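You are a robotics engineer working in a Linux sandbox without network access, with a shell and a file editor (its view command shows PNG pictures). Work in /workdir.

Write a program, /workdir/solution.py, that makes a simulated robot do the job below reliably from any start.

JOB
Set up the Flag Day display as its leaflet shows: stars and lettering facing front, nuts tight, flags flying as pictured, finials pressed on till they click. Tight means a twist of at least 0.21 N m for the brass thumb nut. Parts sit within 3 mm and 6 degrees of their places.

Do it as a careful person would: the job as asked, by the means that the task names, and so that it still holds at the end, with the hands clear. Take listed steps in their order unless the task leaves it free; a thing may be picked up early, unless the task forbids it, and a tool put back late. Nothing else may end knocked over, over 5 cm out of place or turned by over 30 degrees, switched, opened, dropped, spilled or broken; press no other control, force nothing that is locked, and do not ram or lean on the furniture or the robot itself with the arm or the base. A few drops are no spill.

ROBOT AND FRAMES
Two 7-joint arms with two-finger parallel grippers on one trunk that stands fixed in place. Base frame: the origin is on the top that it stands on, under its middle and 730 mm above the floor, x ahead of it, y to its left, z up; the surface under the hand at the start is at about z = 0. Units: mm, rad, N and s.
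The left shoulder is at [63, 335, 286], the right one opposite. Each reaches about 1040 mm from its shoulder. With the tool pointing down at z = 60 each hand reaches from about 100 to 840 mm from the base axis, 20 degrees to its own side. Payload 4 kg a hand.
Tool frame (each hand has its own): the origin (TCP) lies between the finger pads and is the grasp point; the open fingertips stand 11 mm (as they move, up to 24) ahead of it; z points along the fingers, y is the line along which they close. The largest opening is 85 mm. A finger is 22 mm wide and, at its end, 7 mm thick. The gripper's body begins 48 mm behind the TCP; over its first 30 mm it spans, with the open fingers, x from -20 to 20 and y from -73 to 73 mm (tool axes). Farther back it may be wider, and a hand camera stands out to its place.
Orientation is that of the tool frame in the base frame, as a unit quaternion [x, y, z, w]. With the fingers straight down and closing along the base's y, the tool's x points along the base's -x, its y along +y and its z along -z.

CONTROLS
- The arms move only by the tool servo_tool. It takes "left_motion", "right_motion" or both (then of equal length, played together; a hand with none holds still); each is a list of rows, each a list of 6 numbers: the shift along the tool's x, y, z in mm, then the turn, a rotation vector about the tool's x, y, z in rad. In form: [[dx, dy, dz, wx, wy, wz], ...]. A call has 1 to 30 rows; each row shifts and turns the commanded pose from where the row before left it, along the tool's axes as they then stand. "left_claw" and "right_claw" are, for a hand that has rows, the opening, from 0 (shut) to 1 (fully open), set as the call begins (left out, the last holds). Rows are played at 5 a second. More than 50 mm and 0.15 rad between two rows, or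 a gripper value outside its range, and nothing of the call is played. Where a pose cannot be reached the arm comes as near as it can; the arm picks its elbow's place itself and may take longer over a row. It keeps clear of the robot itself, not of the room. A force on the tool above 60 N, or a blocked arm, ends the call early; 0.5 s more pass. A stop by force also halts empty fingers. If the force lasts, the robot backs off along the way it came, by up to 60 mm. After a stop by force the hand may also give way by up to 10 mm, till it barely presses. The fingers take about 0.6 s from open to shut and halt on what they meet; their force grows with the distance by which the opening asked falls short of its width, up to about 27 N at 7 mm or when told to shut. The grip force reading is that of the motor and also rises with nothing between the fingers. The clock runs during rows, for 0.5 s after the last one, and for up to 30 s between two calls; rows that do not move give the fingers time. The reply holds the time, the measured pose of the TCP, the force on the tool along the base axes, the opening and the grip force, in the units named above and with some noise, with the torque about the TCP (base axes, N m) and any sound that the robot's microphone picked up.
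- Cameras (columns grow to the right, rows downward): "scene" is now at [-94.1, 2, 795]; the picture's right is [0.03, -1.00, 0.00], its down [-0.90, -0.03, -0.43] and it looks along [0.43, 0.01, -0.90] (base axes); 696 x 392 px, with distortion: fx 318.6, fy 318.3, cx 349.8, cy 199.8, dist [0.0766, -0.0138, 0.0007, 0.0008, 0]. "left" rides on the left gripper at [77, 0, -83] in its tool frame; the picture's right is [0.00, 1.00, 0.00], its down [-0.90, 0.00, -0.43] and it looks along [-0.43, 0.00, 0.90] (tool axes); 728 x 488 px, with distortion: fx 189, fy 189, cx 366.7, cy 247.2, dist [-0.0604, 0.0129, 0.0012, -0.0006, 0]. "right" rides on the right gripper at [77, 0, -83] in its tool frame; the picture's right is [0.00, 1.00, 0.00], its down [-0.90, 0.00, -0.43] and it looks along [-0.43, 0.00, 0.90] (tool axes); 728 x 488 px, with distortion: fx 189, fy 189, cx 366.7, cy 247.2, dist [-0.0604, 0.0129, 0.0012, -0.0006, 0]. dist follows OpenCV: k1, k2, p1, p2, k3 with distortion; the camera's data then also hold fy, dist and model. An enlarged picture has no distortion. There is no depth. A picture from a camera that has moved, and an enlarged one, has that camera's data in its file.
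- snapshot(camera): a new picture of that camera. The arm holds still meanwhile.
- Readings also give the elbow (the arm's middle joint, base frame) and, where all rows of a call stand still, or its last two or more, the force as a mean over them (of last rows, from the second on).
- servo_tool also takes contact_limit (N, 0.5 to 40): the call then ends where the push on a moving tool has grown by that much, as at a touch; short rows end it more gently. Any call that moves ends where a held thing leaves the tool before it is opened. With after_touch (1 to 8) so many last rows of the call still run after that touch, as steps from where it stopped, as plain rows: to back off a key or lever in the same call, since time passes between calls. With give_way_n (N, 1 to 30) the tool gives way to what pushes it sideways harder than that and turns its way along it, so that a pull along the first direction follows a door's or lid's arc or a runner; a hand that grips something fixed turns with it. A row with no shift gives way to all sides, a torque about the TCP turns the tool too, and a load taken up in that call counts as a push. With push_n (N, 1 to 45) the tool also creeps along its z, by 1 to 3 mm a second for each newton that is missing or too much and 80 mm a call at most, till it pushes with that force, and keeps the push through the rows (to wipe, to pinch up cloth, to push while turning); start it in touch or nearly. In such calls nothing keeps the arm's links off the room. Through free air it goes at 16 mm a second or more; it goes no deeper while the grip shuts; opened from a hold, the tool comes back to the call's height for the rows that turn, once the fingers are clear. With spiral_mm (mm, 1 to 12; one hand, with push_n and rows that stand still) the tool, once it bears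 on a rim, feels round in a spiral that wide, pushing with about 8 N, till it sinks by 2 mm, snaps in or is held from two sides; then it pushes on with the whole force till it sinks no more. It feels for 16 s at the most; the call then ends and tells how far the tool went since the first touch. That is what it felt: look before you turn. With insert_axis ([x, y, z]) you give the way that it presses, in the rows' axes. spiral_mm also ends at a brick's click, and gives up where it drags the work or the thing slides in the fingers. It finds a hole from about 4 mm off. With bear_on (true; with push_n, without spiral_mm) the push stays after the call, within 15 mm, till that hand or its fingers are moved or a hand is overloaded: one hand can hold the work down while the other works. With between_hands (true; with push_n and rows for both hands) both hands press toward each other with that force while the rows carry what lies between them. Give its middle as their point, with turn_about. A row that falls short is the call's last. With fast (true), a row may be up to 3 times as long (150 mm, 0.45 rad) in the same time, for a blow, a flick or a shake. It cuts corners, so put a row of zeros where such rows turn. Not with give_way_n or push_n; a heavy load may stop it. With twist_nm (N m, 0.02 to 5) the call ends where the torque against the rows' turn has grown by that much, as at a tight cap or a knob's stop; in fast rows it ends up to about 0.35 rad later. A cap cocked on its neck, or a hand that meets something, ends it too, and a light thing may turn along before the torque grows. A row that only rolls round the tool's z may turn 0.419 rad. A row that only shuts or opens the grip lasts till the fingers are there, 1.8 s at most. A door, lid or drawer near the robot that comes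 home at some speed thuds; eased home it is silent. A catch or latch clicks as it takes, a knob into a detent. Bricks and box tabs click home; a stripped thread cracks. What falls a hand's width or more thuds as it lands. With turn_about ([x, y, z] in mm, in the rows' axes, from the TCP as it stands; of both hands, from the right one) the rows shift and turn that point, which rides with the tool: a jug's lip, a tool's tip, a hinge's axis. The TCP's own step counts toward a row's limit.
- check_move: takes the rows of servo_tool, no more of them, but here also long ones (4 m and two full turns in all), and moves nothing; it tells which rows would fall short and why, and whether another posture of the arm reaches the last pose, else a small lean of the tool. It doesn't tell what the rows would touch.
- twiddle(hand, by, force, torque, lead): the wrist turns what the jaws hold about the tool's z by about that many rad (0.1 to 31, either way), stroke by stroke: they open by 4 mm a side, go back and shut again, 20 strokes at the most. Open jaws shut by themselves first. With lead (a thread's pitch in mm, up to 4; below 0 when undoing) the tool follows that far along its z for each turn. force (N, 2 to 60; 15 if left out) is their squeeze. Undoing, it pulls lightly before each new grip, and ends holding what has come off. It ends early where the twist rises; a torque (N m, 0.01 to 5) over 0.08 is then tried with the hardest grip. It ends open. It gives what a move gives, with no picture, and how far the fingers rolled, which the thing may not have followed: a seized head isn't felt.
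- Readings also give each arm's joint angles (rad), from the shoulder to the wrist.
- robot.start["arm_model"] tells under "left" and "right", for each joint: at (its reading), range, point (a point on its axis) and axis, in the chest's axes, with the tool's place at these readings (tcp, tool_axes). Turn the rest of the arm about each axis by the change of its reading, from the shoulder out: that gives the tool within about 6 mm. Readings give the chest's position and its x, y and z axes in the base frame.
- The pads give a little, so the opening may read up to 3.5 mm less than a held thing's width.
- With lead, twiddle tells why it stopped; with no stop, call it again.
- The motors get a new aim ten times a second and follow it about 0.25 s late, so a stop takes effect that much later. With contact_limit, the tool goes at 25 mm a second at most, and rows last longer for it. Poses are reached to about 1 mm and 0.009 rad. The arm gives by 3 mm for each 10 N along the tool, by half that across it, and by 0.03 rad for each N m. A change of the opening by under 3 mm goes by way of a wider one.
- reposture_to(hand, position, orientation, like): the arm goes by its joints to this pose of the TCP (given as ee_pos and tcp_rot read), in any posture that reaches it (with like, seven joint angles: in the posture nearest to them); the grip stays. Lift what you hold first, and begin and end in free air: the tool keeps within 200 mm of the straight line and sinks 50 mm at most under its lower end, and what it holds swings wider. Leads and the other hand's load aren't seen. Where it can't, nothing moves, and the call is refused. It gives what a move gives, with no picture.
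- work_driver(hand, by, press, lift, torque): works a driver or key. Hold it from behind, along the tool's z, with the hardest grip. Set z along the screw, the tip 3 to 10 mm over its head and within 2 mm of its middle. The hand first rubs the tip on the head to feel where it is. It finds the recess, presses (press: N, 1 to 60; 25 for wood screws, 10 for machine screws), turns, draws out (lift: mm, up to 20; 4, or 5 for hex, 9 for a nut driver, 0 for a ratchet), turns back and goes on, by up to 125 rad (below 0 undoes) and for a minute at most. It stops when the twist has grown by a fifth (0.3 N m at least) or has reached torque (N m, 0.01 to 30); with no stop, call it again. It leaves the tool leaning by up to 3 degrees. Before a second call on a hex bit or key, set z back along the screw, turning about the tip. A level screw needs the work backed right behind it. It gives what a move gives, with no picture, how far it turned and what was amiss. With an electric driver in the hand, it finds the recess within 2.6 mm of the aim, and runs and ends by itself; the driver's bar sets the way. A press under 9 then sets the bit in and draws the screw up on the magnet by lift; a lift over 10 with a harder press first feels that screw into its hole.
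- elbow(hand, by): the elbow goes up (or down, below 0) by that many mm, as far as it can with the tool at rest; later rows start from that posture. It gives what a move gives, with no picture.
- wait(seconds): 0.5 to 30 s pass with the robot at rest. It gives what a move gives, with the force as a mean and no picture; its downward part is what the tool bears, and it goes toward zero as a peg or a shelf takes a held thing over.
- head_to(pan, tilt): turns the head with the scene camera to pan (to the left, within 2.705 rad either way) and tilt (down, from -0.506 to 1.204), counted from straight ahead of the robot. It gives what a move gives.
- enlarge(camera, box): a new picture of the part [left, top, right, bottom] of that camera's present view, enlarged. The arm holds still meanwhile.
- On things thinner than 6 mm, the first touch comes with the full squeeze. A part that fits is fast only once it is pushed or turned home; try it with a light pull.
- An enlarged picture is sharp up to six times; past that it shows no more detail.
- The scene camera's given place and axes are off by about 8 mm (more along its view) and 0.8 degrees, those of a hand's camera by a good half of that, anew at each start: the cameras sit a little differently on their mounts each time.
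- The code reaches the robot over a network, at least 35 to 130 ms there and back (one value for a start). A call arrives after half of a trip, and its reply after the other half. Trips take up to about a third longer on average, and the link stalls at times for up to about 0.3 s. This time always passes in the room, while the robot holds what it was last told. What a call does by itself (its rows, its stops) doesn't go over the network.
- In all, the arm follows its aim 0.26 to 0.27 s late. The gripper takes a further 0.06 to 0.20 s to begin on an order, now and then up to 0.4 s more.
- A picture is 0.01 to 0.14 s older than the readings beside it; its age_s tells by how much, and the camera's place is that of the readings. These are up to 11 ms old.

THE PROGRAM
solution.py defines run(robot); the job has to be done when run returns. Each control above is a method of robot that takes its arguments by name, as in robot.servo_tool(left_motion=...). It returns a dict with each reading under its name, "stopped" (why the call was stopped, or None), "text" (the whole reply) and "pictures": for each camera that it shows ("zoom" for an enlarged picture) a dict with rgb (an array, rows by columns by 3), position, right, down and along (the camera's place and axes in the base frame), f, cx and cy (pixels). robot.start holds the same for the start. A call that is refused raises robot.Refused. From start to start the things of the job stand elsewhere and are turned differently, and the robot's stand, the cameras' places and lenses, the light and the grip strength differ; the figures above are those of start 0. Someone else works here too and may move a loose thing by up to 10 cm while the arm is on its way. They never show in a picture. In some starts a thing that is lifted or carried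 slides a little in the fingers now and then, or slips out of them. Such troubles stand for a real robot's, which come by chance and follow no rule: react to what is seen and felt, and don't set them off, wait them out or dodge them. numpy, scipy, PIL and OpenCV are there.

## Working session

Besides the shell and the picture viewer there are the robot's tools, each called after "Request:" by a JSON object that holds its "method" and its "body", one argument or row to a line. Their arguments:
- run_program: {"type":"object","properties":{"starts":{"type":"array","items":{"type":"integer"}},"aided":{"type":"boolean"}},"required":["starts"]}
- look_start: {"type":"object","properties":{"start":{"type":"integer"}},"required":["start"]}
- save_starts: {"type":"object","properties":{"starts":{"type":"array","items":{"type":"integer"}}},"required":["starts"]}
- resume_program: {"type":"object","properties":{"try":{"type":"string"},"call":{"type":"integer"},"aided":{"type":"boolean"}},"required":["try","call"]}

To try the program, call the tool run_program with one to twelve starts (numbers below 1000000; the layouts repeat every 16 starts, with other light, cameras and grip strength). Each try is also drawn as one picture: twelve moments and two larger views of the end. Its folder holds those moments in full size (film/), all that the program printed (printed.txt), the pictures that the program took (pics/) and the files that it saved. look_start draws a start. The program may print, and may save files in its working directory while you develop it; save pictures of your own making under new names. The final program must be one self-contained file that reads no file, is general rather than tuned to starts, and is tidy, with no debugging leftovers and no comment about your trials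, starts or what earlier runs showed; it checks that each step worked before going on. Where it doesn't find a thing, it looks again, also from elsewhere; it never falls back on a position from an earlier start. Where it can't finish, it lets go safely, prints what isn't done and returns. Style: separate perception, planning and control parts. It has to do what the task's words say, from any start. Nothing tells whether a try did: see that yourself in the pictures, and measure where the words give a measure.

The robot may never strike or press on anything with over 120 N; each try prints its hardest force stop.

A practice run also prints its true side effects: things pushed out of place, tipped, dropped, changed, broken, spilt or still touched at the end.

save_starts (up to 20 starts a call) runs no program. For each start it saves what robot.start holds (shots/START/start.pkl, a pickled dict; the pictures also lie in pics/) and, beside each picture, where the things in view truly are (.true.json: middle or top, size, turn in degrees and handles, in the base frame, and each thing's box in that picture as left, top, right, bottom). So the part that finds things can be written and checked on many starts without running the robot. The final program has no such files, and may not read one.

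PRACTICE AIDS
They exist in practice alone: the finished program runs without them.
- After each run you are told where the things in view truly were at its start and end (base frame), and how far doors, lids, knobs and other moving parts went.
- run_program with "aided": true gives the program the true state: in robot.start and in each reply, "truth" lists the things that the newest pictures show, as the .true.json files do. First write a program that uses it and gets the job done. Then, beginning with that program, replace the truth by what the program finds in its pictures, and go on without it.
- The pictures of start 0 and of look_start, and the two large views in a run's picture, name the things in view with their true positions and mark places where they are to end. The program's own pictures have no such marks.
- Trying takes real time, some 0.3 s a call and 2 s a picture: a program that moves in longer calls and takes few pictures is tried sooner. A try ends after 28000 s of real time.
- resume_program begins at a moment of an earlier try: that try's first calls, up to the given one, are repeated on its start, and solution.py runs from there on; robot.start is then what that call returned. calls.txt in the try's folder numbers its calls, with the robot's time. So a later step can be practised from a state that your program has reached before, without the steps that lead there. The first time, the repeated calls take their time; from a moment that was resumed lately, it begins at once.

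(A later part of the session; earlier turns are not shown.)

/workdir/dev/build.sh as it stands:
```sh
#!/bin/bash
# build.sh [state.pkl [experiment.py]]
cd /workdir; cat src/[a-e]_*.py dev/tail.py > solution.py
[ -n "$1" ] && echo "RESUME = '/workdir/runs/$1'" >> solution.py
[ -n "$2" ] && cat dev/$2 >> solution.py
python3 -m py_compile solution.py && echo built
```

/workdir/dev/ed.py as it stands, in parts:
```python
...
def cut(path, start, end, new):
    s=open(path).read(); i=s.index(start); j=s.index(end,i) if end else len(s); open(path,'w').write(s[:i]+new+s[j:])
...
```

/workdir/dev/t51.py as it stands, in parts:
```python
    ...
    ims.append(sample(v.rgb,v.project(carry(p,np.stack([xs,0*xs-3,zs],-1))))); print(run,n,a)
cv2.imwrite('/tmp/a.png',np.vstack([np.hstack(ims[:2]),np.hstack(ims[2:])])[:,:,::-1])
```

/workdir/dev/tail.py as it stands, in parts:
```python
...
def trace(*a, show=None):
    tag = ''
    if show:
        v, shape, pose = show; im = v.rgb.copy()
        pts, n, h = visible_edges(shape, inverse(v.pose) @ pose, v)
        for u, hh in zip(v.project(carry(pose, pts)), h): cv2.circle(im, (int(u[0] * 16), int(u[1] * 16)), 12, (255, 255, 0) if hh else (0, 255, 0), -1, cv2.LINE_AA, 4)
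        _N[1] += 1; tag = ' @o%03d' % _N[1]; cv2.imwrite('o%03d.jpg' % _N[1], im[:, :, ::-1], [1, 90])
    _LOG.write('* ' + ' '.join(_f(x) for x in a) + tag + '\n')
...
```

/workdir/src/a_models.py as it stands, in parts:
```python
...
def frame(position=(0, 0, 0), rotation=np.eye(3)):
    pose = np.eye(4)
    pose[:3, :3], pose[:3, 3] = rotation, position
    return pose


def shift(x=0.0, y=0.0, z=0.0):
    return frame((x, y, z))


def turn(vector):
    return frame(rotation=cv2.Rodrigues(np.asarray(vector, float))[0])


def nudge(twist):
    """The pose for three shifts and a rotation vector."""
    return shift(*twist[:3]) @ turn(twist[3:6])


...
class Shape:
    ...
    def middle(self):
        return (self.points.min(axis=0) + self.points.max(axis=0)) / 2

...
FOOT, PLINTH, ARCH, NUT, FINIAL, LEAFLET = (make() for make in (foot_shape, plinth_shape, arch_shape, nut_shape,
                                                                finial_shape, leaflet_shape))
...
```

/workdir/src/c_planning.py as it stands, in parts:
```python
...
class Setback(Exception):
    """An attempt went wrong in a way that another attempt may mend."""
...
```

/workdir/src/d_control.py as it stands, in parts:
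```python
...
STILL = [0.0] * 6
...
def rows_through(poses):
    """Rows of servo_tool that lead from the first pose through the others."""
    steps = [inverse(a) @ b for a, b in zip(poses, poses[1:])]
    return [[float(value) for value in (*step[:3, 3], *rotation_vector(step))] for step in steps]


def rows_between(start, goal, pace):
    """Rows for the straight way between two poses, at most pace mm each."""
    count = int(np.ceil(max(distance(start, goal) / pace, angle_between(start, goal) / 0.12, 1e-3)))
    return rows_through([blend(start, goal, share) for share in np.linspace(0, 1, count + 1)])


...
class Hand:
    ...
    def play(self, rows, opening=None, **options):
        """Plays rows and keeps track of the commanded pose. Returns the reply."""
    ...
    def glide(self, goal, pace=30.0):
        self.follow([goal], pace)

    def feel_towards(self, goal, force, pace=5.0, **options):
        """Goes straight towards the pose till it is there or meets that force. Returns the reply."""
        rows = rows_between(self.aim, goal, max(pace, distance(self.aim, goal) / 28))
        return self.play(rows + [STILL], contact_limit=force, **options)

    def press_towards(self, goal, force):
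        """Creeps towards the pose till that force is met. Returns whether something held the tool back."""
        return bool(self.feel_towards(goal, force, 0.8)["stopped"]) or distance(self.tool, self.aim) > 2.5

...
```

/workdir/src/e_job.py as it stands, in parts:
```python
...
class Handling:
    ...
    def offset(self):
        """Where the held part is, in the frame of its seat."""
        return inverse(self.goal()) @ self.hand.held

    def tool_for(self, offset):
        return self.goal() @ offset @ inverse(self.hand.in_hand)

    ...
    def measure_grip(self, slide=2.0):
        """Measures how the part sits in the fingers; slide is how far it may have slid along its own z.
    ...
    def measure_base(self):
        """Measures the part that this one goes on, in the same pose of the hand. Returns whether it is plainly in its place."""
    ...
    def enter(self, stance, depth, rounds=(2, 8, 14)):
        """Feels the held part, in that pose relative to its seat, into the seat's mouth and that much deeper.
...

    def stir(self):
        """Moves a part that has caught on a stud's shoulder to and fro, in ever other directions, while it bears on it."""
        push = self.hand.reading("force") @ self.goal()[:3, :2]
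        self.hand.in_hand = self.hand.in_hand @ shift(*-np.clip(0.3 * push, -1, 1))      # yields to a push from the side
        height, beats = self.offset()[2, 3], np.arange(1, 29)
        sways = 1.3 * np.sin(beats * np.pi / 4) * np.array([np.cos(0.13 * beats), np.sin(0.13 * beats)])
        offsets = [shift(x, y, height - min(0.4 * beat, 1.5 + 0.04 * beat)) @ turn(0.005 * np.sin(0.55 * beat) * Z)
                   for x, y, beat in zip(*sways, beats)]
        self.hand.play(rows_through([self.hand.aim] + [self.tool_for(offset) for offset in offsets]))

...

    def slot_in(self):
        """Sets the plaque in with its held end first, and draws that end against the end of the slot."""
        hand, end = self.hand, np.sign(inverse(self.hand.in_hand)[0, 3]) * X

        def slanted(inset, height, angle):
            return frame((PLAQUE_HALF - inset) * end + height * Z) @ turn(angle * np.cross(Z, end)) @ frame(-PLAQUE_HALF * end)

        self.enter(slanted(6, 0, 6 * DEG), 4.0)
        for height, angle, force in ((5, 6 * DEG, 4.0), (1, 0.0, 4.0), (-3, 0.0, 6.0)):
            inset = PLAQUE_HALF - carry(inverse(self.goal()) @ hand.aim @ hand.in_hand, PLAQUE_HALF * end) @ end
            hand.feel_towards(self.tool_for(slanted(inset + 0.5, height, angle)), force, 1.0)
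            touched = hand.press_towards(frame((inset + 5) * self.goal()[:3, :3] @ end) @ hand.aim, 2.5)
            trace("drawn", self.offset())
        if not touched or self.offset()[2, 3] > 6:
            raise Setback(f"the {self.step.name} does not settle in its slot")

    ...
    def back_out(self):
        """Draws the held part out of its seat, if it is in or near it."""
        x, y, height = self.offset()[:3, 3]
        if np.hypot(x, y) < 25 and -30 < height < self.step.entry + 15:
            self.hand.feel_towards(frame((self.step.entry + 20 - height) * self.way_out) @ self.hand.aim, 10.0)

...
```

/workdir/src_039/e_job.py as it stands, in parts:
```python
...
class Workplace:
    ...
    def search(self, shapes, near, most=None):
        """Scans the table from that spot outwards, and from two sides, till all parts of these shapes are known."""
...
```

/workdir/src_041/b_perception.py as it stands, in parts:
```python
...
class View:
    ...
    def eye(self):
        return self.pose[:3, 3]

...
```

```bash
cd /workdir; grep -E "^\* (home|in hand|TRIAL|base|enter|setback)" runs/047*/log.txt | cut -c1-62 | awk '/TRIAL/{n=0} /home/{n++; if(n>1&&n<8) next} {print}' | awk '/TRIAL (2|6|7|12) /{p=1} /TRIAL (3|8|13) /{p=0} p' | head -90
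```

```text
* TRIAL 2 (0.015, 1.3, 1.2, 0)
* enter [0.0, 0.0] <0.85 0.36 31.01 | -0.05 -0.05 0.08>
* enter [-0.62, -0.18] <0.33 -0.01 27.61 | -0.05 -0.05 0.08>
* home <-0.11 0.03 21.73 | 0.12 0.44 -0.17>
* home <0.44 0.64 20.91 | -0.05 0.12 0.23>
* setback the plinth does not come home
* in hand <0.99 0.07 0.05 | 0.02 0.69 0.18> fit[sup 0.99/0.99 
* base [0.12, -0.44, 0.0] fit[sup 0.97/0.75 n 64 v [ 0.1  -0.4
* TRIAL 2 (0.015, 1.3, 1.2, 0.015)
* enter [0.0, 0.0] <2.31 1.03 35.35 | -0.22 0.00 0.31>
* enter [-1.16, -0.52] <0.73 0.31 27.94 | -0.22 -0.16 0.31>
* home <-1.36 0.61 12.86 | -0.13 0.41 0.06>
* in hand <0.74 0.02 0.11 | 0.13 1.77 0.16> fit[sup 1.00/1.00 
* base [0.23, 0.35, 0.0] fit[sup 0.98/0.98 n 63 v [0.23 0.35 0
* TRIAL 2 (0.008, 0.9, 1.2, 0.015)
* enter [0.0, 0.0] <0.48 0.69 26.73 | -0.13 -0.17 0.09>
* home <-0.89 0.10 21.04 | -0.29 0.16 -0.16>
* home <-0.63 0.24 19.63 | -0.13 -0.00 0.01>
* setback the plinth does not come home
* in hand <1.35 0.52 0.10 | 0.01 1.15 0.17> fit[sup 0.99/0.99 
* base [0.26, 0.47, 0.0] fit[sup 0.98/0.98 n 65 v [0.28 0.47 0
* TRIAL 6 (0.015, 1.3, 1.2, 0)
* enter [0.0, 0.0] <-1.13 -1.03 35.68 | 0.52 -0.04 -0.24>
* enter [0.57, 0.52] <0.05 -0.62 27.68 | 0.42 -0.61 -0.09>
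* home <0.46 -0.18 9.48 | 0.51 -0.69 -0.24>
* home <0.89 0.17 4.68 | 0.11 0.38 0.15>
* setback the plinth does not come home
* in hand <-0.18 0.05 -0.02 | 0.05 -2.11 0.08> fit[sup 1.00/1.
* base [0.28, 0.49, 0.0] fit[sup 0.98/0.98 n 64 v [0.31 0.49 0
* TRIAL 6 (0.015, 1.3, 1.2, 0.015)
* enter [0.0, 0.0] <1.01 0.08 28.27 | 0.61 -0.05 0.26>
* home <0.44 0.68 13.27 | 0.36 -0.13 0.26>
* home <1.06 0.12 4.18 | -0.03 0.45 0.25>
* setback the plinth does not come home
* in hand <-0.13 0.15 -0.01 | -0.19 -1.51 -0.03> fit[sup 1.00/
* base [0.25, -0.16, 0.0] fit[sup 0.99/0.98 n 66 v [ 0.25 -0.1
* TRIAL 6 (0.008, 0.9, 1.2, 0.015)
* enter [0.0, 0.0] <1.17 0.43 27.29 | 0.63 0.22 0.16>
* home <0.14 0.38 12.89 | 0.48 0.71 0.25>
* home <0.82 0.41 4.28 | 0.30 0.07 0.33>
* setback the plinth does not come home
* in hand <-0.56 0.37 0.11 | 0.14 3.12 -0.03> fit[sup 1.00/1.0
* base [0.4, 0.61, 0.0] fit[sup 1.00/1.00 n 63 v [0.43 0.61 0.
* TRIAL 7 (0.015, 1.3, 1.2, 0)
* enter [0.0, 0.0] <-0.38 -0.27 27.13 | 0.60 0.18 0.11>
* home <0.36 0.27 20.63 | 0.62 0.67 -0.11>
* home <1.63 0.30 4.52 | -0.12 0.44 -0.06>
* setback the plinth does not come home
* in hand <-1.27 -0.53 0.04 | 0.05 0.84 0.13> fit[sup 1.00/1.0
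* base [0.41, 0.53, 0.0] fit[sup 0.98/0.98 n 63 v [0.45 0.53 0
* TRIAL 7 (0.015, 1.3, 1.2, 0.015)
* enter [0.0, 0.0] <0.79 0.55 27.16 | 0.25 0.14 -0.40>
* home <1.16 0.36 4.76 | 0.24 0.14 -0.39>
* home <1.38 -0.02 4.66 | -0.00 0.39 -0.23>
* setback the plinth does not come home
* in hand <-0.69 -0.13 0.03 | 0.02 0.09 0.17> fit[sup 1.00/1.0
* base [0.53, 0.46, 0.0] fit[sup 0.97/0.96 n 62 v [0.56 0.46 0
* TRIAL 7 (0.008, 0.9, 1.2, 0.015)
* enter [0.0, 0.0] <-0.57 0.57 27.00 | -0.07 0.41 -0.15>
* home <0.68 -0.43 4.99 | -0.07 0.24 -0.21>
* home <0.77 -0.21 4.69 | 0.01 0.32 -0.21>
* setback the plinth does not come home
* in hand <-0.90 0.01 -0.04 | 0.06 -1.47 0.24> fit[sup 1.00/1.
* base [0.59, 0.38, 0.0] fit[sup 0.97/0.96 n 63 v [0.63 0.38 0
* TRIAL 12 (0.015, 1.3, 1.2, 0)
* enter [0.0, 0.0] <0.53 0.64 28.31 | -0.86 1.78 0.35>
* home <-1.94 0.69 20.54 | -0.61 2.19 0.11>
* home <-1.91 0.89 7.89 | -0.92 2.51 0.16>
* setback the plinth does not come home
* in hand <1.91 -0.45 -0.16 | 0.06 -2.23 0.20> fit[sup 1.00/1.
* base [-0.86, -0.08, 0.0] fit[sup 1.00/1.00 n 53 v [-0.83 -0.
* TRIAL 12 (0.015, 1.3, 1.2, 0.015)
* enter [0.0, 0.0] <1.31 0.58 34.58 | -1.06 2.04 0.27>
* enter [-0.66, -0.29] <0.20 0.38 33.08 | -0.91 2.03 0.24>
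* in hand <-0.08 0.02 -0.02 | 0.03 -0.88 0.06> fit[sup 1.00/1.
* base [-0.28, 0.71, 0.0] fit[sup 1.00/1.00 n 104 v [-0.23  0.
* enter [0.0, 0.0] <-0.51 0.03 32.51 | -0.75 2.23 0.23>
* enter [0.65, -0.01] <-0.43 -0.38 34.77 | -0.61 2.64 0.46>
* enter [1.13, 0.31] <-0.31 -0.02 35.77 | -0.80 2.64 0.33>
* enter [1.36, 0.37] <-0.58 -0.08 30.01 | -0.74 2.90 0.24>
* home <-2.90 0.17 19.85 | -0.73 3.03 0.04>
* home <-2.83 0.41 8.18 | -0.93 3.23 0.58>
* setback the plinth does not come home
* in hand <1.82 -0.52 -0.26 | 0.02 -3.03 -0.33> fit[sup 0.99/0
* base [-0.74, 0.21, 0.0] fit[sup 1.00/1.00 n 51 v [-0.71  0.2
* TRIAL 12 (0.008, 0.9, 1.2, 0.015)
* enter [0.0, 0.0] <0.47 0.30 32.02 | -0.85 3.20 0.48>
* enter [-0.64, -0.35] <-0.75 0.58 31.34 | -0.89 3.36 0.32>
* in hand <0.01 -0.09 -0.14 | 0.04 -2.64 0.15> fit[sup 1.00/1.
* base [-0.29, 0.81, 0.0] fit[sup 0.89/0.78 n 89 v [-0.25  0.8
```

```bash
cd /workdir; cat > dev/x5.py <<'EOF'
def _stir(self, n, yaw, sway, deep, rock):
    (*spot, height), beats = self.offset()[:3, 3], np.arange(1, 29); ph = 1.9 * n
    fade = np.minimum(1, (28 - beats) / 3)
    sways = sway * fade * np.sin(beats * np.pi / 4) * np.array([np.cos(0.13 * beats + ph), np.sin(0.13 * beats + ph)])
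    offsets = [shift(x, y, height - min(0.4 * beat, deep + 0.04 * beat)) @ turn(yaw * f * np.sin(0.55 * beat) * Z + rock * f * np.sin(0.33 * beat + ph) * Y) for x, y, beat, f in zip(*sways, beats, fade)]
    self.hand.play(rows_through([self.hand.aim] + [self.tool_for(offset) for offset in offsets]))
    self.hand.feel_towards(self.tool_for(shift(z=8)), 5.0, 1.5)
def _cycle(self, n): _stir(self, n, *((0.02, 1.3, 0.8, 0), (0.005, 1.3, 1.5, 0.015), (0.015, 1.3, 1.2, 0.015))[n % 3])
def _peck(self, n):
    h = self.hand; height = self.offset()[2, 3]
    stance = shift(*0.9 * np.array([np.cos(2.4 * n), np.sin(2.4 * n)])) @ turn(0.012 * (-1) ** n * Y)
    top = self.tool_for(shift(z=height + 2.5) @ stance)
    h.play((rows_between(h.aim, top, 3.0) + [STILL] + rows_between(top, self.tool_for(shift(z=8) @ stance), 0.8))[:29] + [STILL], contact_limit=5.0)
def experiment(job):
    H = job.handling; h = H.hand; rng = np.random.default_rng(5)
    for k in range(16):
        for name, way in (('cycle', _cycle), ('peck', _peck)):
            try: H.enter(np.eye(4), 6.0)
            except Setback as e: trace('setback', e); H.back_out(); continue
            base = h.in_hand; hs = []
            for _ in range(4):
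                h.in_hand = base @ nudge((*rng.normal(0, 0.7, 2), 0, 0, 0, rng.normal(0, 0.003)))
                h.feel_towards(H.tool_for(shift(z=26)), 8.0); h.feel_towards(H.tool_for(shift(z=8)), 5.0, 2.0)
                if H.offset()[2, 3] > 9.8: break
            for n in range(12):
                hs.append(round(H.offset()[2, 3], 1))
                if hs[-1] < 9.8: break
                way(H, n)
            trace('RESULT', name, np.array(hs))
            H.back_out(); H.measure_grip(); H.measure_base()
        if _time.time() - _T0 > 1100: break
EOF
dev/build.sh 041_start134/state_62.pkl x5.py
```

```text
built
```

Request:
{"method": "resume_program", "body": {
  "try": "041_start134",
  "call": 62
}}

```text
start 134: the program ran to its end; ended at 1214 s after 455 calls; force stops 0; side effects: fan plinth is still touched; picture: runs/048_start134/film.png
truly, at the start (base frame, mm): cast iron foot middle [244.0, 20.0, 27.0], turned -87.0 degrees; red plinth middle [279.0, 251.0, 6.0], turned 9.0 degrees; starred arch middle [323.0, 366.0, 32.0], turned -176.0 degrees; red-staffed tin flag middle [146.0, -273.0, 84.0], turned -77.0 degrees; blue-staffed tin flag middle [255.0, -247.0, 91.0], turned -77.0 degrees; white-staffed tin flag middle [364.0, -222.0, 99.0], turned -77.0 degrees; blue-staffed tin flag middle [310.0, -234.0, 91.0], turned -77.0 degrees; red-staffed tin flag middle [201.0, -260.0, 84.0], turned -77.0 degrees; flag day plaque middle [410.0, 62.0, 26.0], turned -95.0 degrees; gilt finial middle [115.0, 218.0, 17.0], turned -176.0 degrees; gilt finial middle [71.0, 38.0, 17.0], turned 95.0 degrees; gilt finial middle [145.0, 53.0, 17.0], turned -178.0 degrees; gilt finial middle [143.0, 7.0, 17.0], turned 89.0 degrees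; gilt finial middle [150.0, -74.0, 17.0], turned -179.0 degrees; brass thumb nut middle [377.0, 156.0, 7.0], turned 169.0 degrees; brass thumb nut middle [351.0, 40.0, 7.0], turned -176.0 degrees
truly, at the end (base frame, mm): cast iron foot middle [244.0, 19.0, 27.0], turned -87.0 degrees; red plinth middle [255.0, 16.0, 81.0], turned 93.0 degrees; starred arch middle [323.0, 366.0, 32.0], turned -176.0 degrees; red-staffed tin flag middle [146.0, -273.0, 84.0], turned -77.0 degrees; blue-staffed tin flag middle [255.0, -247.0, 91.0], turned -77.0 degrees; white-staffed tin flag middle [364.0, -222.0, 99.0], turned -77.0 degrees; blue-staffed tin flag middle [310.0, -234.0, 91.0], turned -77.0 degrees; red-staffed tin flag middle [201.0, -260.0, 84.0], turned -77.0 degrees; flag day plaque middle [410.0, 62.0, 26.0], turned -95.0 degrees; gilt finial middle [115.0, 218.0, 17.0], turned -176.0 degrees; gilt finial middle [71.0, 38.0, 17.0], turned 95.0 degrees; gilt finial middle [145.0, 53.0, 17.0], turned -178.0 degrees; gilt finial middle [143.0, 7.0, 17.0], turned 89.0 degrees; gilt finial middle [150.0, -74.0, 17.0], turned -179.0 degrees; brass thumb nut middle [377.0, 156.0, 7.0], turned 169.0 degrees; brass thumb nut middle [351.0, 40.0, 7.0], turned -176.0 degrees
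```

```bash
cd /workdir; grep RESULT runs/048*/log.txt | sort -s -k3,3; tail -1 runs/048*/log.txt
```

```text
* RESULT cycle [22.8, 8.9]
* RESULT cycle [22.5, 22.5, 22.4, 22.2, 22.1, 22.0, 21.8, 21.7, 21.7, 21.5, 21.4, 21.2]
* RESULT cycle [21.1, 21.0, 20.8, 20.7, 20.6, 20.6, 20.2, 20.1, 20.1, 19.9, 19.9, 20.0]
* RESULT cycle [19.6, 7.9]
* RESULT cycle [19.6, 8.5]
* RESULT cycle [19.2, 19.0, 18.9, 18.9, 18.9, 18.8, 18.7, 18.7, 18.7, 18.6, 18.6, 18.7]
* RESULT cycle [14.9, 9.5]
* RESULT cycle [23.3, 8.6]
* RESULT cycle [24.5, 9.0]
* RESULT cycle [16.3, 10.4, 9.1]
* RESULT cycle [23.8, 23.8, 23.6, 23.5, 23.5, 23.4, 14.4, 14.3, 13.8, 12.6, 12.3, 8.7]
* RESULT peck [23.4, 22.7, 22.6, 22.8, 22.7, 24.3, 22.8, 22.5, 25.2, 22.7, 7.6]
* RESULT peck [21.8, 21.0, 21.0, 21.0, 20.8, 21.3, 21.3, 22.5, 25.1, 21.2, 22.6, 24.2]
* RESULT peck [19.9, 19.7, 21.2, 19.7, 21.3, 19.5, 19.4, 19.3, 19.3, 20.6, 19.2, 20.7]
* RESULT peck [19.2, 19.9, 21.2, 19.3, 19.2, 19.2, 19.2, 19.3, 19.1, 19.2, 7.4]
* RESULT peck [19.3, 19.3, 19.3, 19.3, 19.3, 19.4, 21.4, 19.4, 19.8, 19.1, 21.7, 21.6]
* RESULT peck [23.9, 25.6, 23.8, 23.1, 14.7, 7.9]
* RESULT peck [15.3, 15.6, 10.2, 10.6, 8.8]
* RESULT peck [25.0, 24.9, 24.9, 24.9, 25.4, 25.9, 24.7, 24.6, 26.0, 8.3]
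* RESULT peck [6.8]
* RESULT peck [25.2, 24.0, 24.0, 23.9, 16.3, 8.1]
* RESULT peck [14.7, 16.4, 14.9, 8.6]
END real 1146 s
```

```bash
cd /workdir; python3 - <<'EOF'
import re,glob,numpy as np
import matplotlib; matplotlib.use('Agg'); import matplotlib.pyplot as plt
L=open(glob.glob('runs/048*/log.txt')[0]).read().split('\n')
P=[]
for i,l in enumerate(L):
    m=re.search(r'^(\d+) servo.* p\[(\S+) (\S+) (\S+)\] F\[(\S+) (\S+) (\S+)\]',l)
    if m: P.append([float(x) for x in m.groups()]+['lim' in l])
P=np.array(P)
fig,a=plt.subplots(3,1,figsize=(15,9),sharex=True)
for k in range(3):
    low=P[:,3]<50; mid=(P[:,3]>=50)&(P[:,3]<66)
    a[k].plot(P[mid,0],P[mid,1+k],'r.'); a[k].plot(P[low,0],P[low,1+k],'go'); a[k].grid()
plt.tight_layout(); plt.savefig('/tmp/a.png',dpi=80)
EOF
```

```text
Traceback (most recent call last):
  File "<stdin>", line 2, in <module>
ModuleNotFoundError: No module named 'matplotlib'
```

View /tmp/a.png

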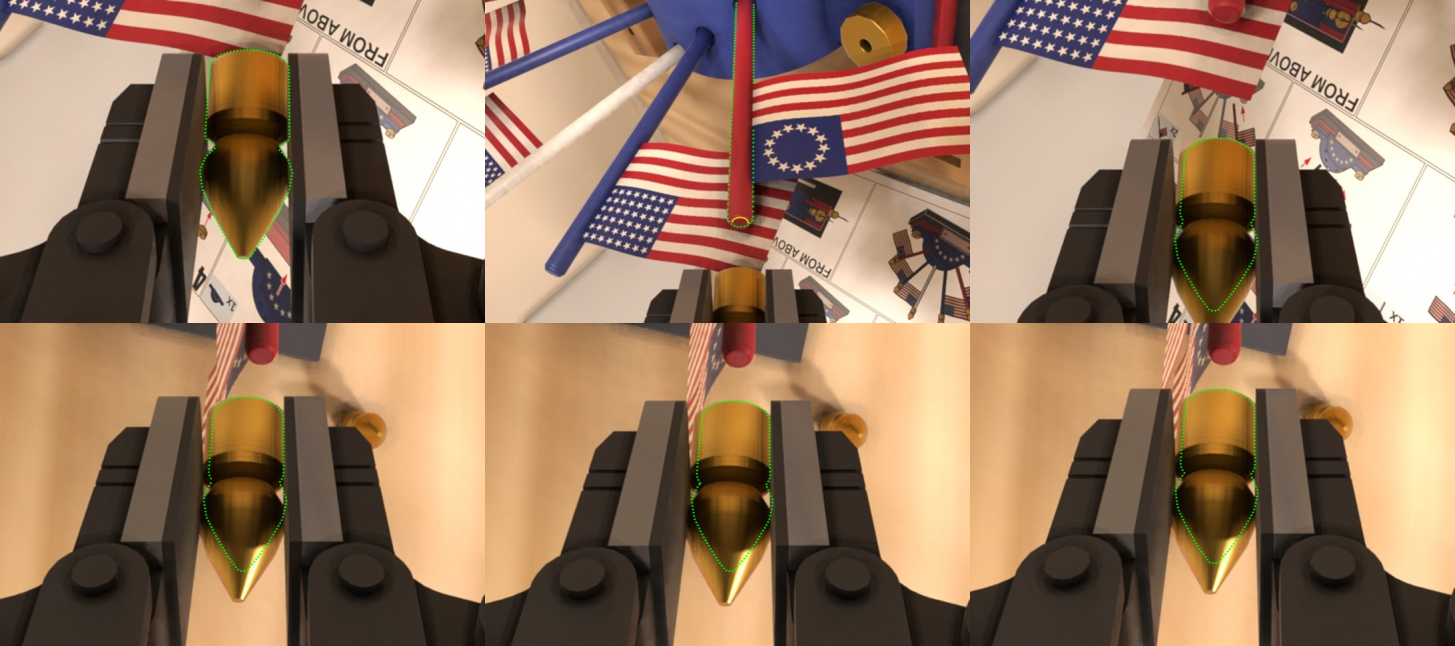

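```bash
cd /workdir; grep -E "^[0-9]+ servo|RESULT" runs/048*/log.txt | sed -E 's/servo +//; s/ r t[0-9]+//; s/ w58.*//; s/ [0-9]+r\[[^]]*\]//' | awk 'NR>14 && NR<105' | paste - - | column -t -s$'\t' | cut -c1-170
```

```text
bash: column: command not found
```

```bash
cd /workdir; grep -E "^[0-9]+ servo|RESULT" runs/048*/log.txt | sed -E 's/servo +//; s/ r t[0-9]+//; s/ w58.*//; s/ [0-9]+r\[[^]]*\]//; s/\{lim: ([0-9])\.0\}/L\1/' | awk 'NR<100' | cut -c1-60
```

```text
63 L4 p[254.9 20.6 77.2] F[0.0 0.3 -0.9]
64 L3 p[255.4 19.9 66.4] F[0.7 0.0 -0.7]
65 L8 p[256.2 19.6 64.1] F[0.8 1.3 -0.5]
66 L5 p[256.5 19.7 61.5] F[-0.6 0.9 -0.2]
67 p[256.3 19.6 59.6] F[-1.7 1.7 -1.3]
68 L5 p[256.3 19.9 47.6] F[0.2 1.1 -0.4]
* RESULT cycle [22.8, 8.9]
69 {lim: 10.0} p[256.1 19.5 94.7] F[0.4 0.0 -0.1]
72 L4 p[255.6 20.2 78.4] F[-0.9 -0.3 -1.0]
73 L3 p[255.3 20.2 67.4] F[-0.5 -0.4 -0.3]
74 L8 p[255.1 20.7 66.5] F[3.1 -0.5 0.4]
75 L5 p[255.0 20.9 62.1] F[3.6 0.2 0.0]
76 L5 p[255.1 19.8 61.4] F[2.8 0.0 0.2]
77 L5 p[255.1 21.3 61.3] F[1.0 -0.6 -0.2]
78 L5 p[255.0 20.6 61.5] F[3.8 -0.2 0.8]
79 L5 p[254.9 19.9 61.4] F[1.4 0.2 -0.8]
80 L5 p[255.1 19.6 63.0] F[3.0 0.4 0.2]
81 L5 p[255.0 20.1 61.5] F[2.6 -0.1 -0.6]
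82 L5 p[255.1 19.4 61.2] F[2.5 0.8 -0.1]
83 L5 p[254.9 20.0 63.9] F[1.5 1.2 -0.5]
84 L5 p[256.4 19.7 61.4] F[-0.4 1.1 0.8]
85 L5 p[255.5 20.1 46.3] F[0.2 0.0 -1.5]
* RESULT peck [23.4, 22.7, 22.6, 22.8, 22.7, 24.3, 22.8, 22.
86 {lim: 10.0} p[255.3 21.2 95.6] F[0.9 -0.5 -0.4]
89 L4 p[256.3 18.4 77.6] F[0.0 0.7 0.0]
90 L3 p[256.8 19.8 69.2] F[-0.3 1.3 -0.3]
91 L3 p[255.5 19.6 65.7] F[0.3 0.2 0.0]
92 L8 p[256.6 19.8 64.8] F[0.1 2.6 -0.4]
93 L5 p[256.7 19.8 61.2] F[-0.1 3.0 1.4]
94 p[256.2 19.7 61.2] F[0.6 6.0 0.3]
95 L5 p[256.2 19.7 61.2] F[1.0 3.8 0.6]
96 p[257.0 19.7 61.1] F[0.8 5.0 2.5]
97 L5 p[256.9 19.7 61.1] F[1.5 2.8 1.0]
98 p[256.9 19.7 60.9] F[0.8 4.5 3.3]
99 L5 p[256.8 19.7 60.9] F[0.8 2.5 3.1]
100 p[256.8 19.5 60.8] F[0.0 3.0 0.5]
101 L5 p[256.8 19.5 60.8] F[0.4 3.0 0.4]
102 p[256.8 19.4 60.7] F[0.1 4.4 3.3]
103 L5 p[256.7 19.4 60.7] F[-0.1 2.8 0.6]
104 p[256.7 19.6 60.5] F[-0.8 4.0 3.3]
105 L5 p[256.7 19.6 60.5] F[-0.8 1.9 0.9]
106 p[257.0 19.4 60.4] F[-0.6 1.9 2.9]
107 L5 p[257.0 19.4 60.4] F[-0.1 1.8 0.4]
108 p[256.9 19.3 60.3] F[0.0 1.7 2.8]
109 L5 p[256.9 19.3 60.4] F[0.6 2.9 -0.2]
110 p[256.8 19.4 60.3] F[-0.4 3.7 0.2]
111 L5 p[256.8 19.3 60.2] F[-1.2 3.9 0.6]
112 p[256.8 19.1 60.1] F[-1.4 3.8 2.1]
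113 L5 p[256.7 19.1 60.1] F[-0.4 3.4 0.3]
114 p[257.0 19.0 59.9] F[-0.4 1.4 5.2]
115 L5 p[257.0 19.0 59.9] F[-0.8 3.1 0.1]
116 p[256.9 19.0 59.7] F[-0.1 3.7 2.0]
117 L5 p[256.9 19.0 59.7] F[0.1 3.0 1.3]
* RESULT cycle [22.5, 22.5, 22.4, 22.2, 22.1, 22.0, 21.8, 21
118 {lim: 10.0} p[257.1 17.8 95.9] F[0.0 -0.1 -0.3]
121 L4 p[256.7 17.1 77.3] F[0.5 -0.3 -0.6]
122 L3 p[257.0 17.8 74.1] F[-0.2 -0.4 0.5]
123 L3 p[255.8 18.5 73.9] F[0.3 0.7 -0.5]
124 p[256.0 18.6 92.2] F[0.0 0.4 -1.5]
127 L4 p[255.0 19.2 78.6] F[0.5 0.3 -0.7]
128 L3 p[255.2 19.4 66.0] F[-0.2 0.1 -0.6]
129 L8 p[255.4 20.0 64.1] F[0.4 -0.2 -1.0]
130 L5 p[255.9 19.3 46.5] F[0.8 1.4 -0.8]
131 L8 p[255.4 19.2 65.2] F[-1.0 2.1 0.0]
132 L5 p[255.1 19.0 60.4] F[0.9 5.4 -2.3]
133 L5 p[255.1 18.8 59.6] F[-0.8 4.6 -0.4]
134 L5 p[255.4 19.0 59.7] F[-0.7 0.5 1.2]
135 L5 p[255.1 19.0 59.7] F[0.8 0.7 -0.8]
136 L5 p[255.1 19.0 59.5] F[0.2 2.9 0.3]
137 L5 p[255.1 18.9 59.9] F[0.7 1.3 -1.4]
138 L5 p[255.1 18.8 59.9] F[3.6 0.7 -1.3]
139 L5 p[255.1 18.9 61.1] F[1.3 0.7 -1.4]
140 L5 p[255.0 18.8 63.7] F[3.7 -0.4 -1.6]
141 L5 p[255.0 18.8 59.8] F[1.6 2.0 -2.3]
142 L5 p[255.0 19.6 61.2] F[3.2 0.3 -1.4]
143 L5 p[255.0 19.4 62.8] F[0.3 -0.4 -0.2]
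144 L5 p[256.1 19.5 46.5] F[0.8 0.3 -1.0]
* RESULT peck [21.8, 21.0, 21.0, 21.0, 20.8, 21.3, 21.3, 22.
145 {lim: 10.0} p[254.5 19.1 95.2] F[0.2 0.9 -0.5]
148 L4 p[256.2 19.2 77.1] F[-0.1 0.2 -0.7]
149 L3 p[256.8 19.1 65.4] F[-0.2 -0.7 -0.6]
150 L8 p[256.8 19.0 64.3] F[-1.6 2.1 0.3]
151 L5 p[256.8 19.0 59.7] F[-0.9 2.1 -0.1]
152 p[256.6 18.9 59.6] F[-1.3 4.9 1.3]
153 L5 p[256.7 18.9 59.6] F[-1.7 3.8 0.6]
154 p[256.8 18.9 59.4] F[-2.4 1.8 5.0]
155 L5 p[256.7 18.9 59.4] F[-0.5 2.4 0.7]
156 p[256.6 18.9 59.3] F[-2.2 1.9 5.5]
157 L5 p[256.5 18.9 59.3] F[-0.6 3.2 0.1]
158 p[256.6 18.8 59.2] F[-1.4 3.0 2.0]
159 L5 p[256.6 18.8 59.2] F[0.2 3.2 -0.1]
160 p[256.8 18.5 59.0] F[-2.2 1.7 6.0]
161 L5 p[256.8 18.5 59.2] F[0.2 3.0 0.8]
162 p[256.9 18.6 58.8] F[-2.4 2.7 5.1]
163 L5 p[256.9 18.6 58.8] F[0.0 0.1 2.8]
164 p[256.7 18.5 58.7] F[-2.1 2.9 2.1]
165 L5 p[256.8 18.5 58.7] F[-2.6 2.0 0.6]
166 p[256.9 18.4 58.6] F[-1.9 2.2 4.8]
167 L5 p[256.8 18.4 58.7] F[-0.5 2.5 0.2]
```

```bash
cd /workdir; python3 - <<'EOF'
s=open('dev/x5.py').read()
s=s.replace("def experiment(job):",'''def _centre(self, n):
    if n % 2: return _stir(self, n, 0.02, 1.0, 0.8, 0.01)
    h = self.hand; middle = self.offset()[:3, 3] + 2 * Z
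    h.glide(self.tool_for(frame(middle)))
    for axis in (X, Y):
        ends = []
        for sense in (1, -1):
            h.feel_towards(self.tool_for(frame(middle + 3.5 * sense * axis)), 3.0, 0.5); ends.append(self.offset()[:3, 3] @ axis)
        middle += (np.mean(ends) - middle @ axis) * axis; trace('ends', np.array(ends))
    h.in_hand = h.in_hand @ shift(*-middle[:2])
    h.glide(self.tool_for(shift(z=middle[2]))); trace('at', self.offset())
    h.feel_towards(self.tool_for(shift(z=8)), 5.0, 1.5)
def experiment(job):''').replace("(('cycle', _cycle), ('peck', _peck))","(('centre', _centre),)").replace('range(16)','range(24)').replace('> 1100','> 700')
open('dev/x5.py','w').write(s)
EOF
dev/build.sh 041_start134/state_62.pkl x5.py
```

```text
built
```

Request:
{"method": "resume_program", "body": {
  "try": "041_start134",
  "call": 62
}}

```text
start 134: the program ran to its end; ended at 883 s after 388 calls; force stops 0; side effects: fan plinth is still touched; picture: runs/049_start134/film.png
truly, at the start (base frame, mm): cast iron foot middle [244.0, 20.0, 27.0], turned -87.0 degrees; red plinth middle [279.0, 251.0, 6.0], turned 9.0 degrees; starred arch middle [323.0, 366.0, 32.0], turned -176.0 degrees; red-staffed tin flag middle [146.0, -273.0, 84.0], turned -77.0 degrees; blue-staffed tin flag middle [255.0, -247.0, 91.0], turned -77.0 degrees; white-staffed tin flag middle [364.0, -222.0, 99.0], turned -77.0 degrees; blue-staffed tin flag middle [310.0, -234.0, 91.0], turned -77.0 degrees; red-staffed tin flag middle [201.0, -260.0, 84.0], turned -77.0 degrees; flag day plaque middle [410.0, 62.0, 26.0], turned -95.0 degrees; gilt finial middle [115.0, 218.0, 17.0], turned -176.0 degrees; gilt finial middle [71.0, 38.0, 17.0], turned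 95.0 degrees; gilt finial middle [145.0, 53.0, 17.0], turned -178.0 degrees; gilt finial middle [143.0, 7.0, 17.0], turned 89.0 degrees; gilt finial middle [150.0, -74.0, 17.0], turned -179.0 degrees; brass thumb nut middle [377.0, 156.0, 7.0], turned 169.0 degrees; brass thumb nut middle [351.0, 40.0, 7.0], turned -176.0 degrees
truly, at the end (base frame, mm): cast iron foot middle [244.0, 21.0, 27.0], turned -87.0 degrees; red plinth middle [255.0, 19.0, 79.0], turned 94.0 degrees; starred arch middle [323.0, 366.0, 32.0], turned -176.0 degrees; red-staffed tin flag middle [146.0, -273.0, 84.0], turned -77.0 degrees; blue-staffed tin flag middle [255.0, -247.0, 91.0], turned -77.0 degrees; white-staffed tin flag middle [364.0, -222.0, 99.0], turned -77.0 degrees; blue-staffed tin flag middle [310.0, -234.0, 91.0], turned -77.0 degrees; red-staffed tin flag middle [201.0, -260.0, 84.0], turned -77.0 degrees; flag day plaque middle [410.0, 62.0, 26.0], turned -95.0 degrees; gilt finial middle [115.0, 218.0, 17.0], turned -176.0 degrees; gilt finial middle [71.0, 38.0, 17.0], turned 95.0 degrees; gilt finial middle [145.0, 53.0, 17.0], turned -178.0 degrees; gilt finial middle [143.0, 7.0, 17.0], turned 89.0 degrees; gilt finial middle [150.0, -74.0, 17.0], turned -179.0 degrees; brass thumb nut middle [377.0, 156.0, 7.0], turned 169.0 degrees; brass thumb nut middle [351.0, 40.0, 7.0], turned -176.0 degrees
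```

```bash
cd /workdir; grep RESULT runs/049*/log.txt;  grep -E "^\* (ends|at)" runs/049*/log.txt | paste - - - | head -30; tail -1 runs/049*/log.txt
```

```text
* RESULT centre [22.9, 8.6]
* RESULT centre [22.7, 22.1, 9.6]
* RESULT centre [22.8, 8.2]
* RESULT centre [19.5, 8.6]
* RESULT centre [25.1, 7.2]
* RESULT centre [24.9, 8.7]
* RESULT centre [24.9, 7.2]
* RESULT centre [23.7, 8.1]
* RESULT centre [25.0, 24.8, 8.0]
* RESULT centre [25.6, 21.5, 9.6]
* RESULT centre [24.6, 8.0]
* RESULT centre [24.7, 8.4]
* RESULT centre [24.6, 23.5, 8.6]
* RESULT centre [24.5, 7.4]
* RESULT centre [24.3, 22.1, 7.3]
* RESULT centre [24.4, 15.8, 9.4]
* RESULT centre [22.3, 21.0, 8.8]
* RESULT centre [24.0, 23.7, 7.4]
* RESULT centre [25.3, 23.9, 8.0]
* RESULT centre [16.6, 8.4]
* RESULT centre [23.1, 22.3, 8.9]
* RESULT centre [22.9, 22.6, 9.6]
* RESULT centre [23.9, 14.3, 13.2, 13.8, 13.4, 14.5, 9.8, 11.4, 9.2]
* ends [1.05, -0.93]	* ends [2.57, 0.74]	* at <0.81 -0.22 25.40 | -0.00 -0.10 0.09>
* ends [2.05, 0.36]	* ends [1.6, -0.16]	* at <-0.41 -0.03 24.10 | 0.01 0.15 -0.16>
* ends [0.59, -1.2]	* ends [2.21, 0.25]	* at <0.90 -0.14 23.80 | 0.12 0.37 -0.13>
* ends [-0.7, -1.62]	* ends [1.3, -0.29]	* at <-0.42 -0.80 21.50 | 0.12 0.15 -0.31>
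* ends [1.21, -0.73]	* ends [1.19, -0.68]	* at <-0.63 -0.21 27.07 | 0.19 0.02 -0.06>
* ends [1.9, 0.28]	* ends [1.73, -0.27]	* at <0.03 -0.01 26.55 | 0.53 0.17 -0.04>
* ends [1.79, 0.16]	* ends [1.88, 0.24]	* at <0.90 0.27 25.73 | 0.51 0.12 -0.32>
* ends [0.58, -1.18]	* ends [1.56, 0.15]	* at <0.74 -0.09 25.32 | 0.40 0.38 0.03>
* ends [0.88, -0.97]	* ends [0.32, -1.09]	* at <-0.79 0.59 26.90 | 0.37 0.40 -0.00>
* ends [0.47, -1.31]	* ends [-0.11, -2.24]	* at <0.44 -0.01 27.48 | 0.09 0.32 -0.24>
* ends [0.03, -0.97]	* ends [1.05, -0.68]	* at <0.15 -0.07 26.17 | 0.31 0.60 -0.20>
* ends [1.71, -0.27]	* ends [1.49, -0.11]	* at <-0.71 0.10 26.45 | 0.49 0.72 -0.43>
* ends [1.31, -0.52]	* ends [0.88, -0.46]	* at <-0.40 0.35 26.52 | 0.41 0.57 -0.06>
* ends [0.8, -1.0]	* ends [1.58, -0.02]	* at <-0.75 0.19 25.62 | 0.12 0.69 -0.25>
* ends [1.35, -0.54]	* ends [0.17, -0.6]	* at <-0.77 -0.48 26.00 | 0.01 0.64 -0.19>
* ends [1.47, 0.08]	* ends [2.47, 1.05]	* at <-0.84 -0.51 27.39 | -0.17 0.74 -0.04>
* ends [1.56, 0.15]	* ends [1.85, 0.5]	* at <-0.97 0.32 23.71 | -0.31 1.52 -0.19>
* ends [1.23, -0.46]	* ends [2.17, 0.16]	* at <-0.73 0.10 26.00 | -0.26 1.40 -0.15>
* ends [1.64, -0.2]	* ends [0.84, -0.97]	* at <-0.76 0.29 26.68 | -0.50 1.54 0.01>
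* ends [-0.21, -0.71]	* ends [1.17, -0.52]	* at <0.10 -0.07 19.06 | 0.03 1.66 0.06>
* ends [1.41, -0.29]	* ends [0.77, -1.13]	* at <-0.63 -0.07 24.76 | -0.09 1.74 0.18>
* ends [0.45, -1.1]	* ends [0.25, -1.15]	* at <-0.76 0.15 24.83 | 0.13 1.69 0.26>
* ends [1.95, 0.42]	* ends [1.02, -0.26]	* at <-0.69 -0.70 25.10 | 0.03 1.43 0.09>
* ends [-0.17, -0.17]	* ends [-0.01, -0.04]	* at <-0.00 -0.01 15.03 | 0.08 1.76 0.33>
* ends [-0.19, -0.33]	* ends [-0.0, 0.03]	* at <-0.07 -0.04 16.33 | 0.00 1.84 0.35>
* ends [0.11, 0.13]	* ends [-0.01, -0.14]	* at <-0.14 -0.07 12.52 | 0.00 1.68 0.35>
END real 706 s
```

```bash
cd /workdir/dev; python3 - <<'EOF'
from ed import *
cut(J, "    def stir(self):", "    def slot_in(self):", '''    def centre_by_feel(self):
        """Lifts a part that has caught on the studs' shoulders, and feels for the middle of its play on them."""
        hand, middle = self.hand, self.offset()[:3, 3] + 2 * Z

        def stop_towards(way):
            hand.feel_towards(self.tool_for(frame(middle + 3.5 * way)), 3.0, 0.5)
            return self.offset()[:3, 3]

        hand.glide(self.tool_for(frame(middle)))
        for axis in (X, Y):
            middle += ((stop_towards(axis) + stop_towards(-axis)) / 2 - middle) @ axis * axis
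        hand.in_hand = hand.in_hand @ shift(*-middle[:2])
        hand.glide(self.tool_for(shift(z=middle[2])))

    def stir(self, phase):
        """Moves a part that has caught to and fro, in ever other directions, while it bears lightly on what holds it up."""
        height, offsets = self.offset()[2, 3], []
        for beat in range(1, 29):
            size, course = min(1, (28 - beat) / 3), 0.13 * beat + phase
            sway = 1.2 * size * np.sin(beat * np.pi / 4) * np.array([np.cos(course), np.sin(course)])
            rocking = size * (0.01 * np.sin(0.33 * beat + phase) * Y + 0.02 * np.sin(0.55 * beat) * Z)
            offsets.append(shift(*sway, height - min(0.4 * beat, 1.0 + 0.04 * beat)) @ turn(rocking))
        self.hand.play(rows_through([self.hand.aim] + [self.tool_for(offset) for offset in offsets]))

    def slide_home(self):
        hand, on_studs = self.hand, self.shape in (PLINTH, ARCH)
        for attempt in range(10):
            if attempt % 2 and on_studs:
                self.centre_by_feel()
            elif attempt:
                self.stir(1.9 * attempt)
            trace("stirred" if attempt else "down", self.offset())
            if self.offset()[2, 3] > 6:
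                hand.feel_towards(self.tool_for(shift(z=3)), 5.0, 2.0)
            touched = hand.press_towards(self.tool_for(shift(z=min(self.offset()[2, 3], 0) - 6)), 4.0 + 0.5 * attempt)
            trace("home", self.offset())
            if self.offset()[2, 3] < -2.5:      # it has slid past its seat
                break
            leeway = min(2.5 + attempt * (0.5 if on_studs else 3.0), 9.0)       # it may have slid in the fingers unseen
            if touched and self.offset()[2, 3] < leeway:
                return
        raise Setback(f"the {self.step.name} does not come home")

''')
EOF
sed -n 455,500p ../src/e_job.py | head -5; cat ed.py; grep -n "def slot_in" ../src/e_job.py; cd ..; dev/build.sh; cat dev/sum.sh
```

```text
    def touch_off(self):
        """Touches the top of the stud beside the nut's bore, which tells how far the nut stands out of the fingers."""
        hand, mouth, beside = self.hand, self.step.entry, frame(4 * self.hand.tool[:3, 1])
        hand.feel_towards(beside @ self.tool_for(shift(z=mouth + 4)), 3.0)
        if not hand.press_towards(beside @ self.tool_for(shift(z=mouth - 6)), 2.5):
import os; os.chdir('/workdir')
def sub(path, old, new):
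    s=open(path).read(); assert old in s, (path, old[:70]); open(path,'w').write(s.replace(old,new))
def cut(path, start, end, new):
    s=open(path).read(); i=s.index(start); j=s.index(end,i) if end else len(s); open(path,'w').write(s[:i]+new+s[j:])
A,B,C,D,J=[f'src/{n}.py' for n in ('a_models','b_perception','c_planning','d_control','e_job')]
TAIL='dev/tail.py'
509:    def slot_in(self):
built
#!/bin/bash
# sum.sh RUNPREFIX : a short account of each try
for d in /workdir/runs/$1_*; do echo "== $(basename $d) $(tail -1 $d/log.txt)"
awk '/^[0-9]+ /{n=$1} /^\* plan /{if(p)printf "%s:%d ",p,k; p=substr($0,8); sub(/ <.*/,"",p); gsub(/finial of the/,"F",p); gsub(/ flag/,"",p); gsub(/left/,"l",p); gsub(/right/,"r",p); gsub(/ /,"_",p); k=0} /^\* enter/{k++} /SETBACK|setback|STOPPED|MISPLACED|REFUSED|Error|heard=(thud|[^s])|searched in hand/{m=substr($0,1,110); sub(/searched in hand.*/,"searched",m); sub(/setback while seating/,"sb",m); sub(/REFUSED.*/,"REFUSED",m); if(m!=last && ++c<14) printf "\n !%s[%s] %s ", n, p, m; last=m} /^\* twist /{printf "t%s ", $NF} END{printf "%s:%d\n",p,k}' $d/log.txt; done
```

```bash
cd /workdir; sed -i 's/|searched in hand\//|searched in hand|leant\//' dev/sum.sh; grep -c leant dev/sum.sh; grep -h "leant" runs/041_start128/log.txt | cut -c1-260 | head -2; tail -3 solution.py
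```

```text
1
254 servo  30r[20.02 -9.17 -21.94] r t570 p[336.5 -261.5 312.7] F[0.3 0.3 -0.2] w8.1 g22 the right upper arm leant on something up to 52 N row 29 (right hand): the arm was blocked (upper arm on something outside); the commanded pose is now the measured one the
    if job.handling: H = job.handling; H.measure_grip(); H.insert(); H.let_go(); H.inspect(); job.handling = None
    job.do_all()
RESUME = None
```

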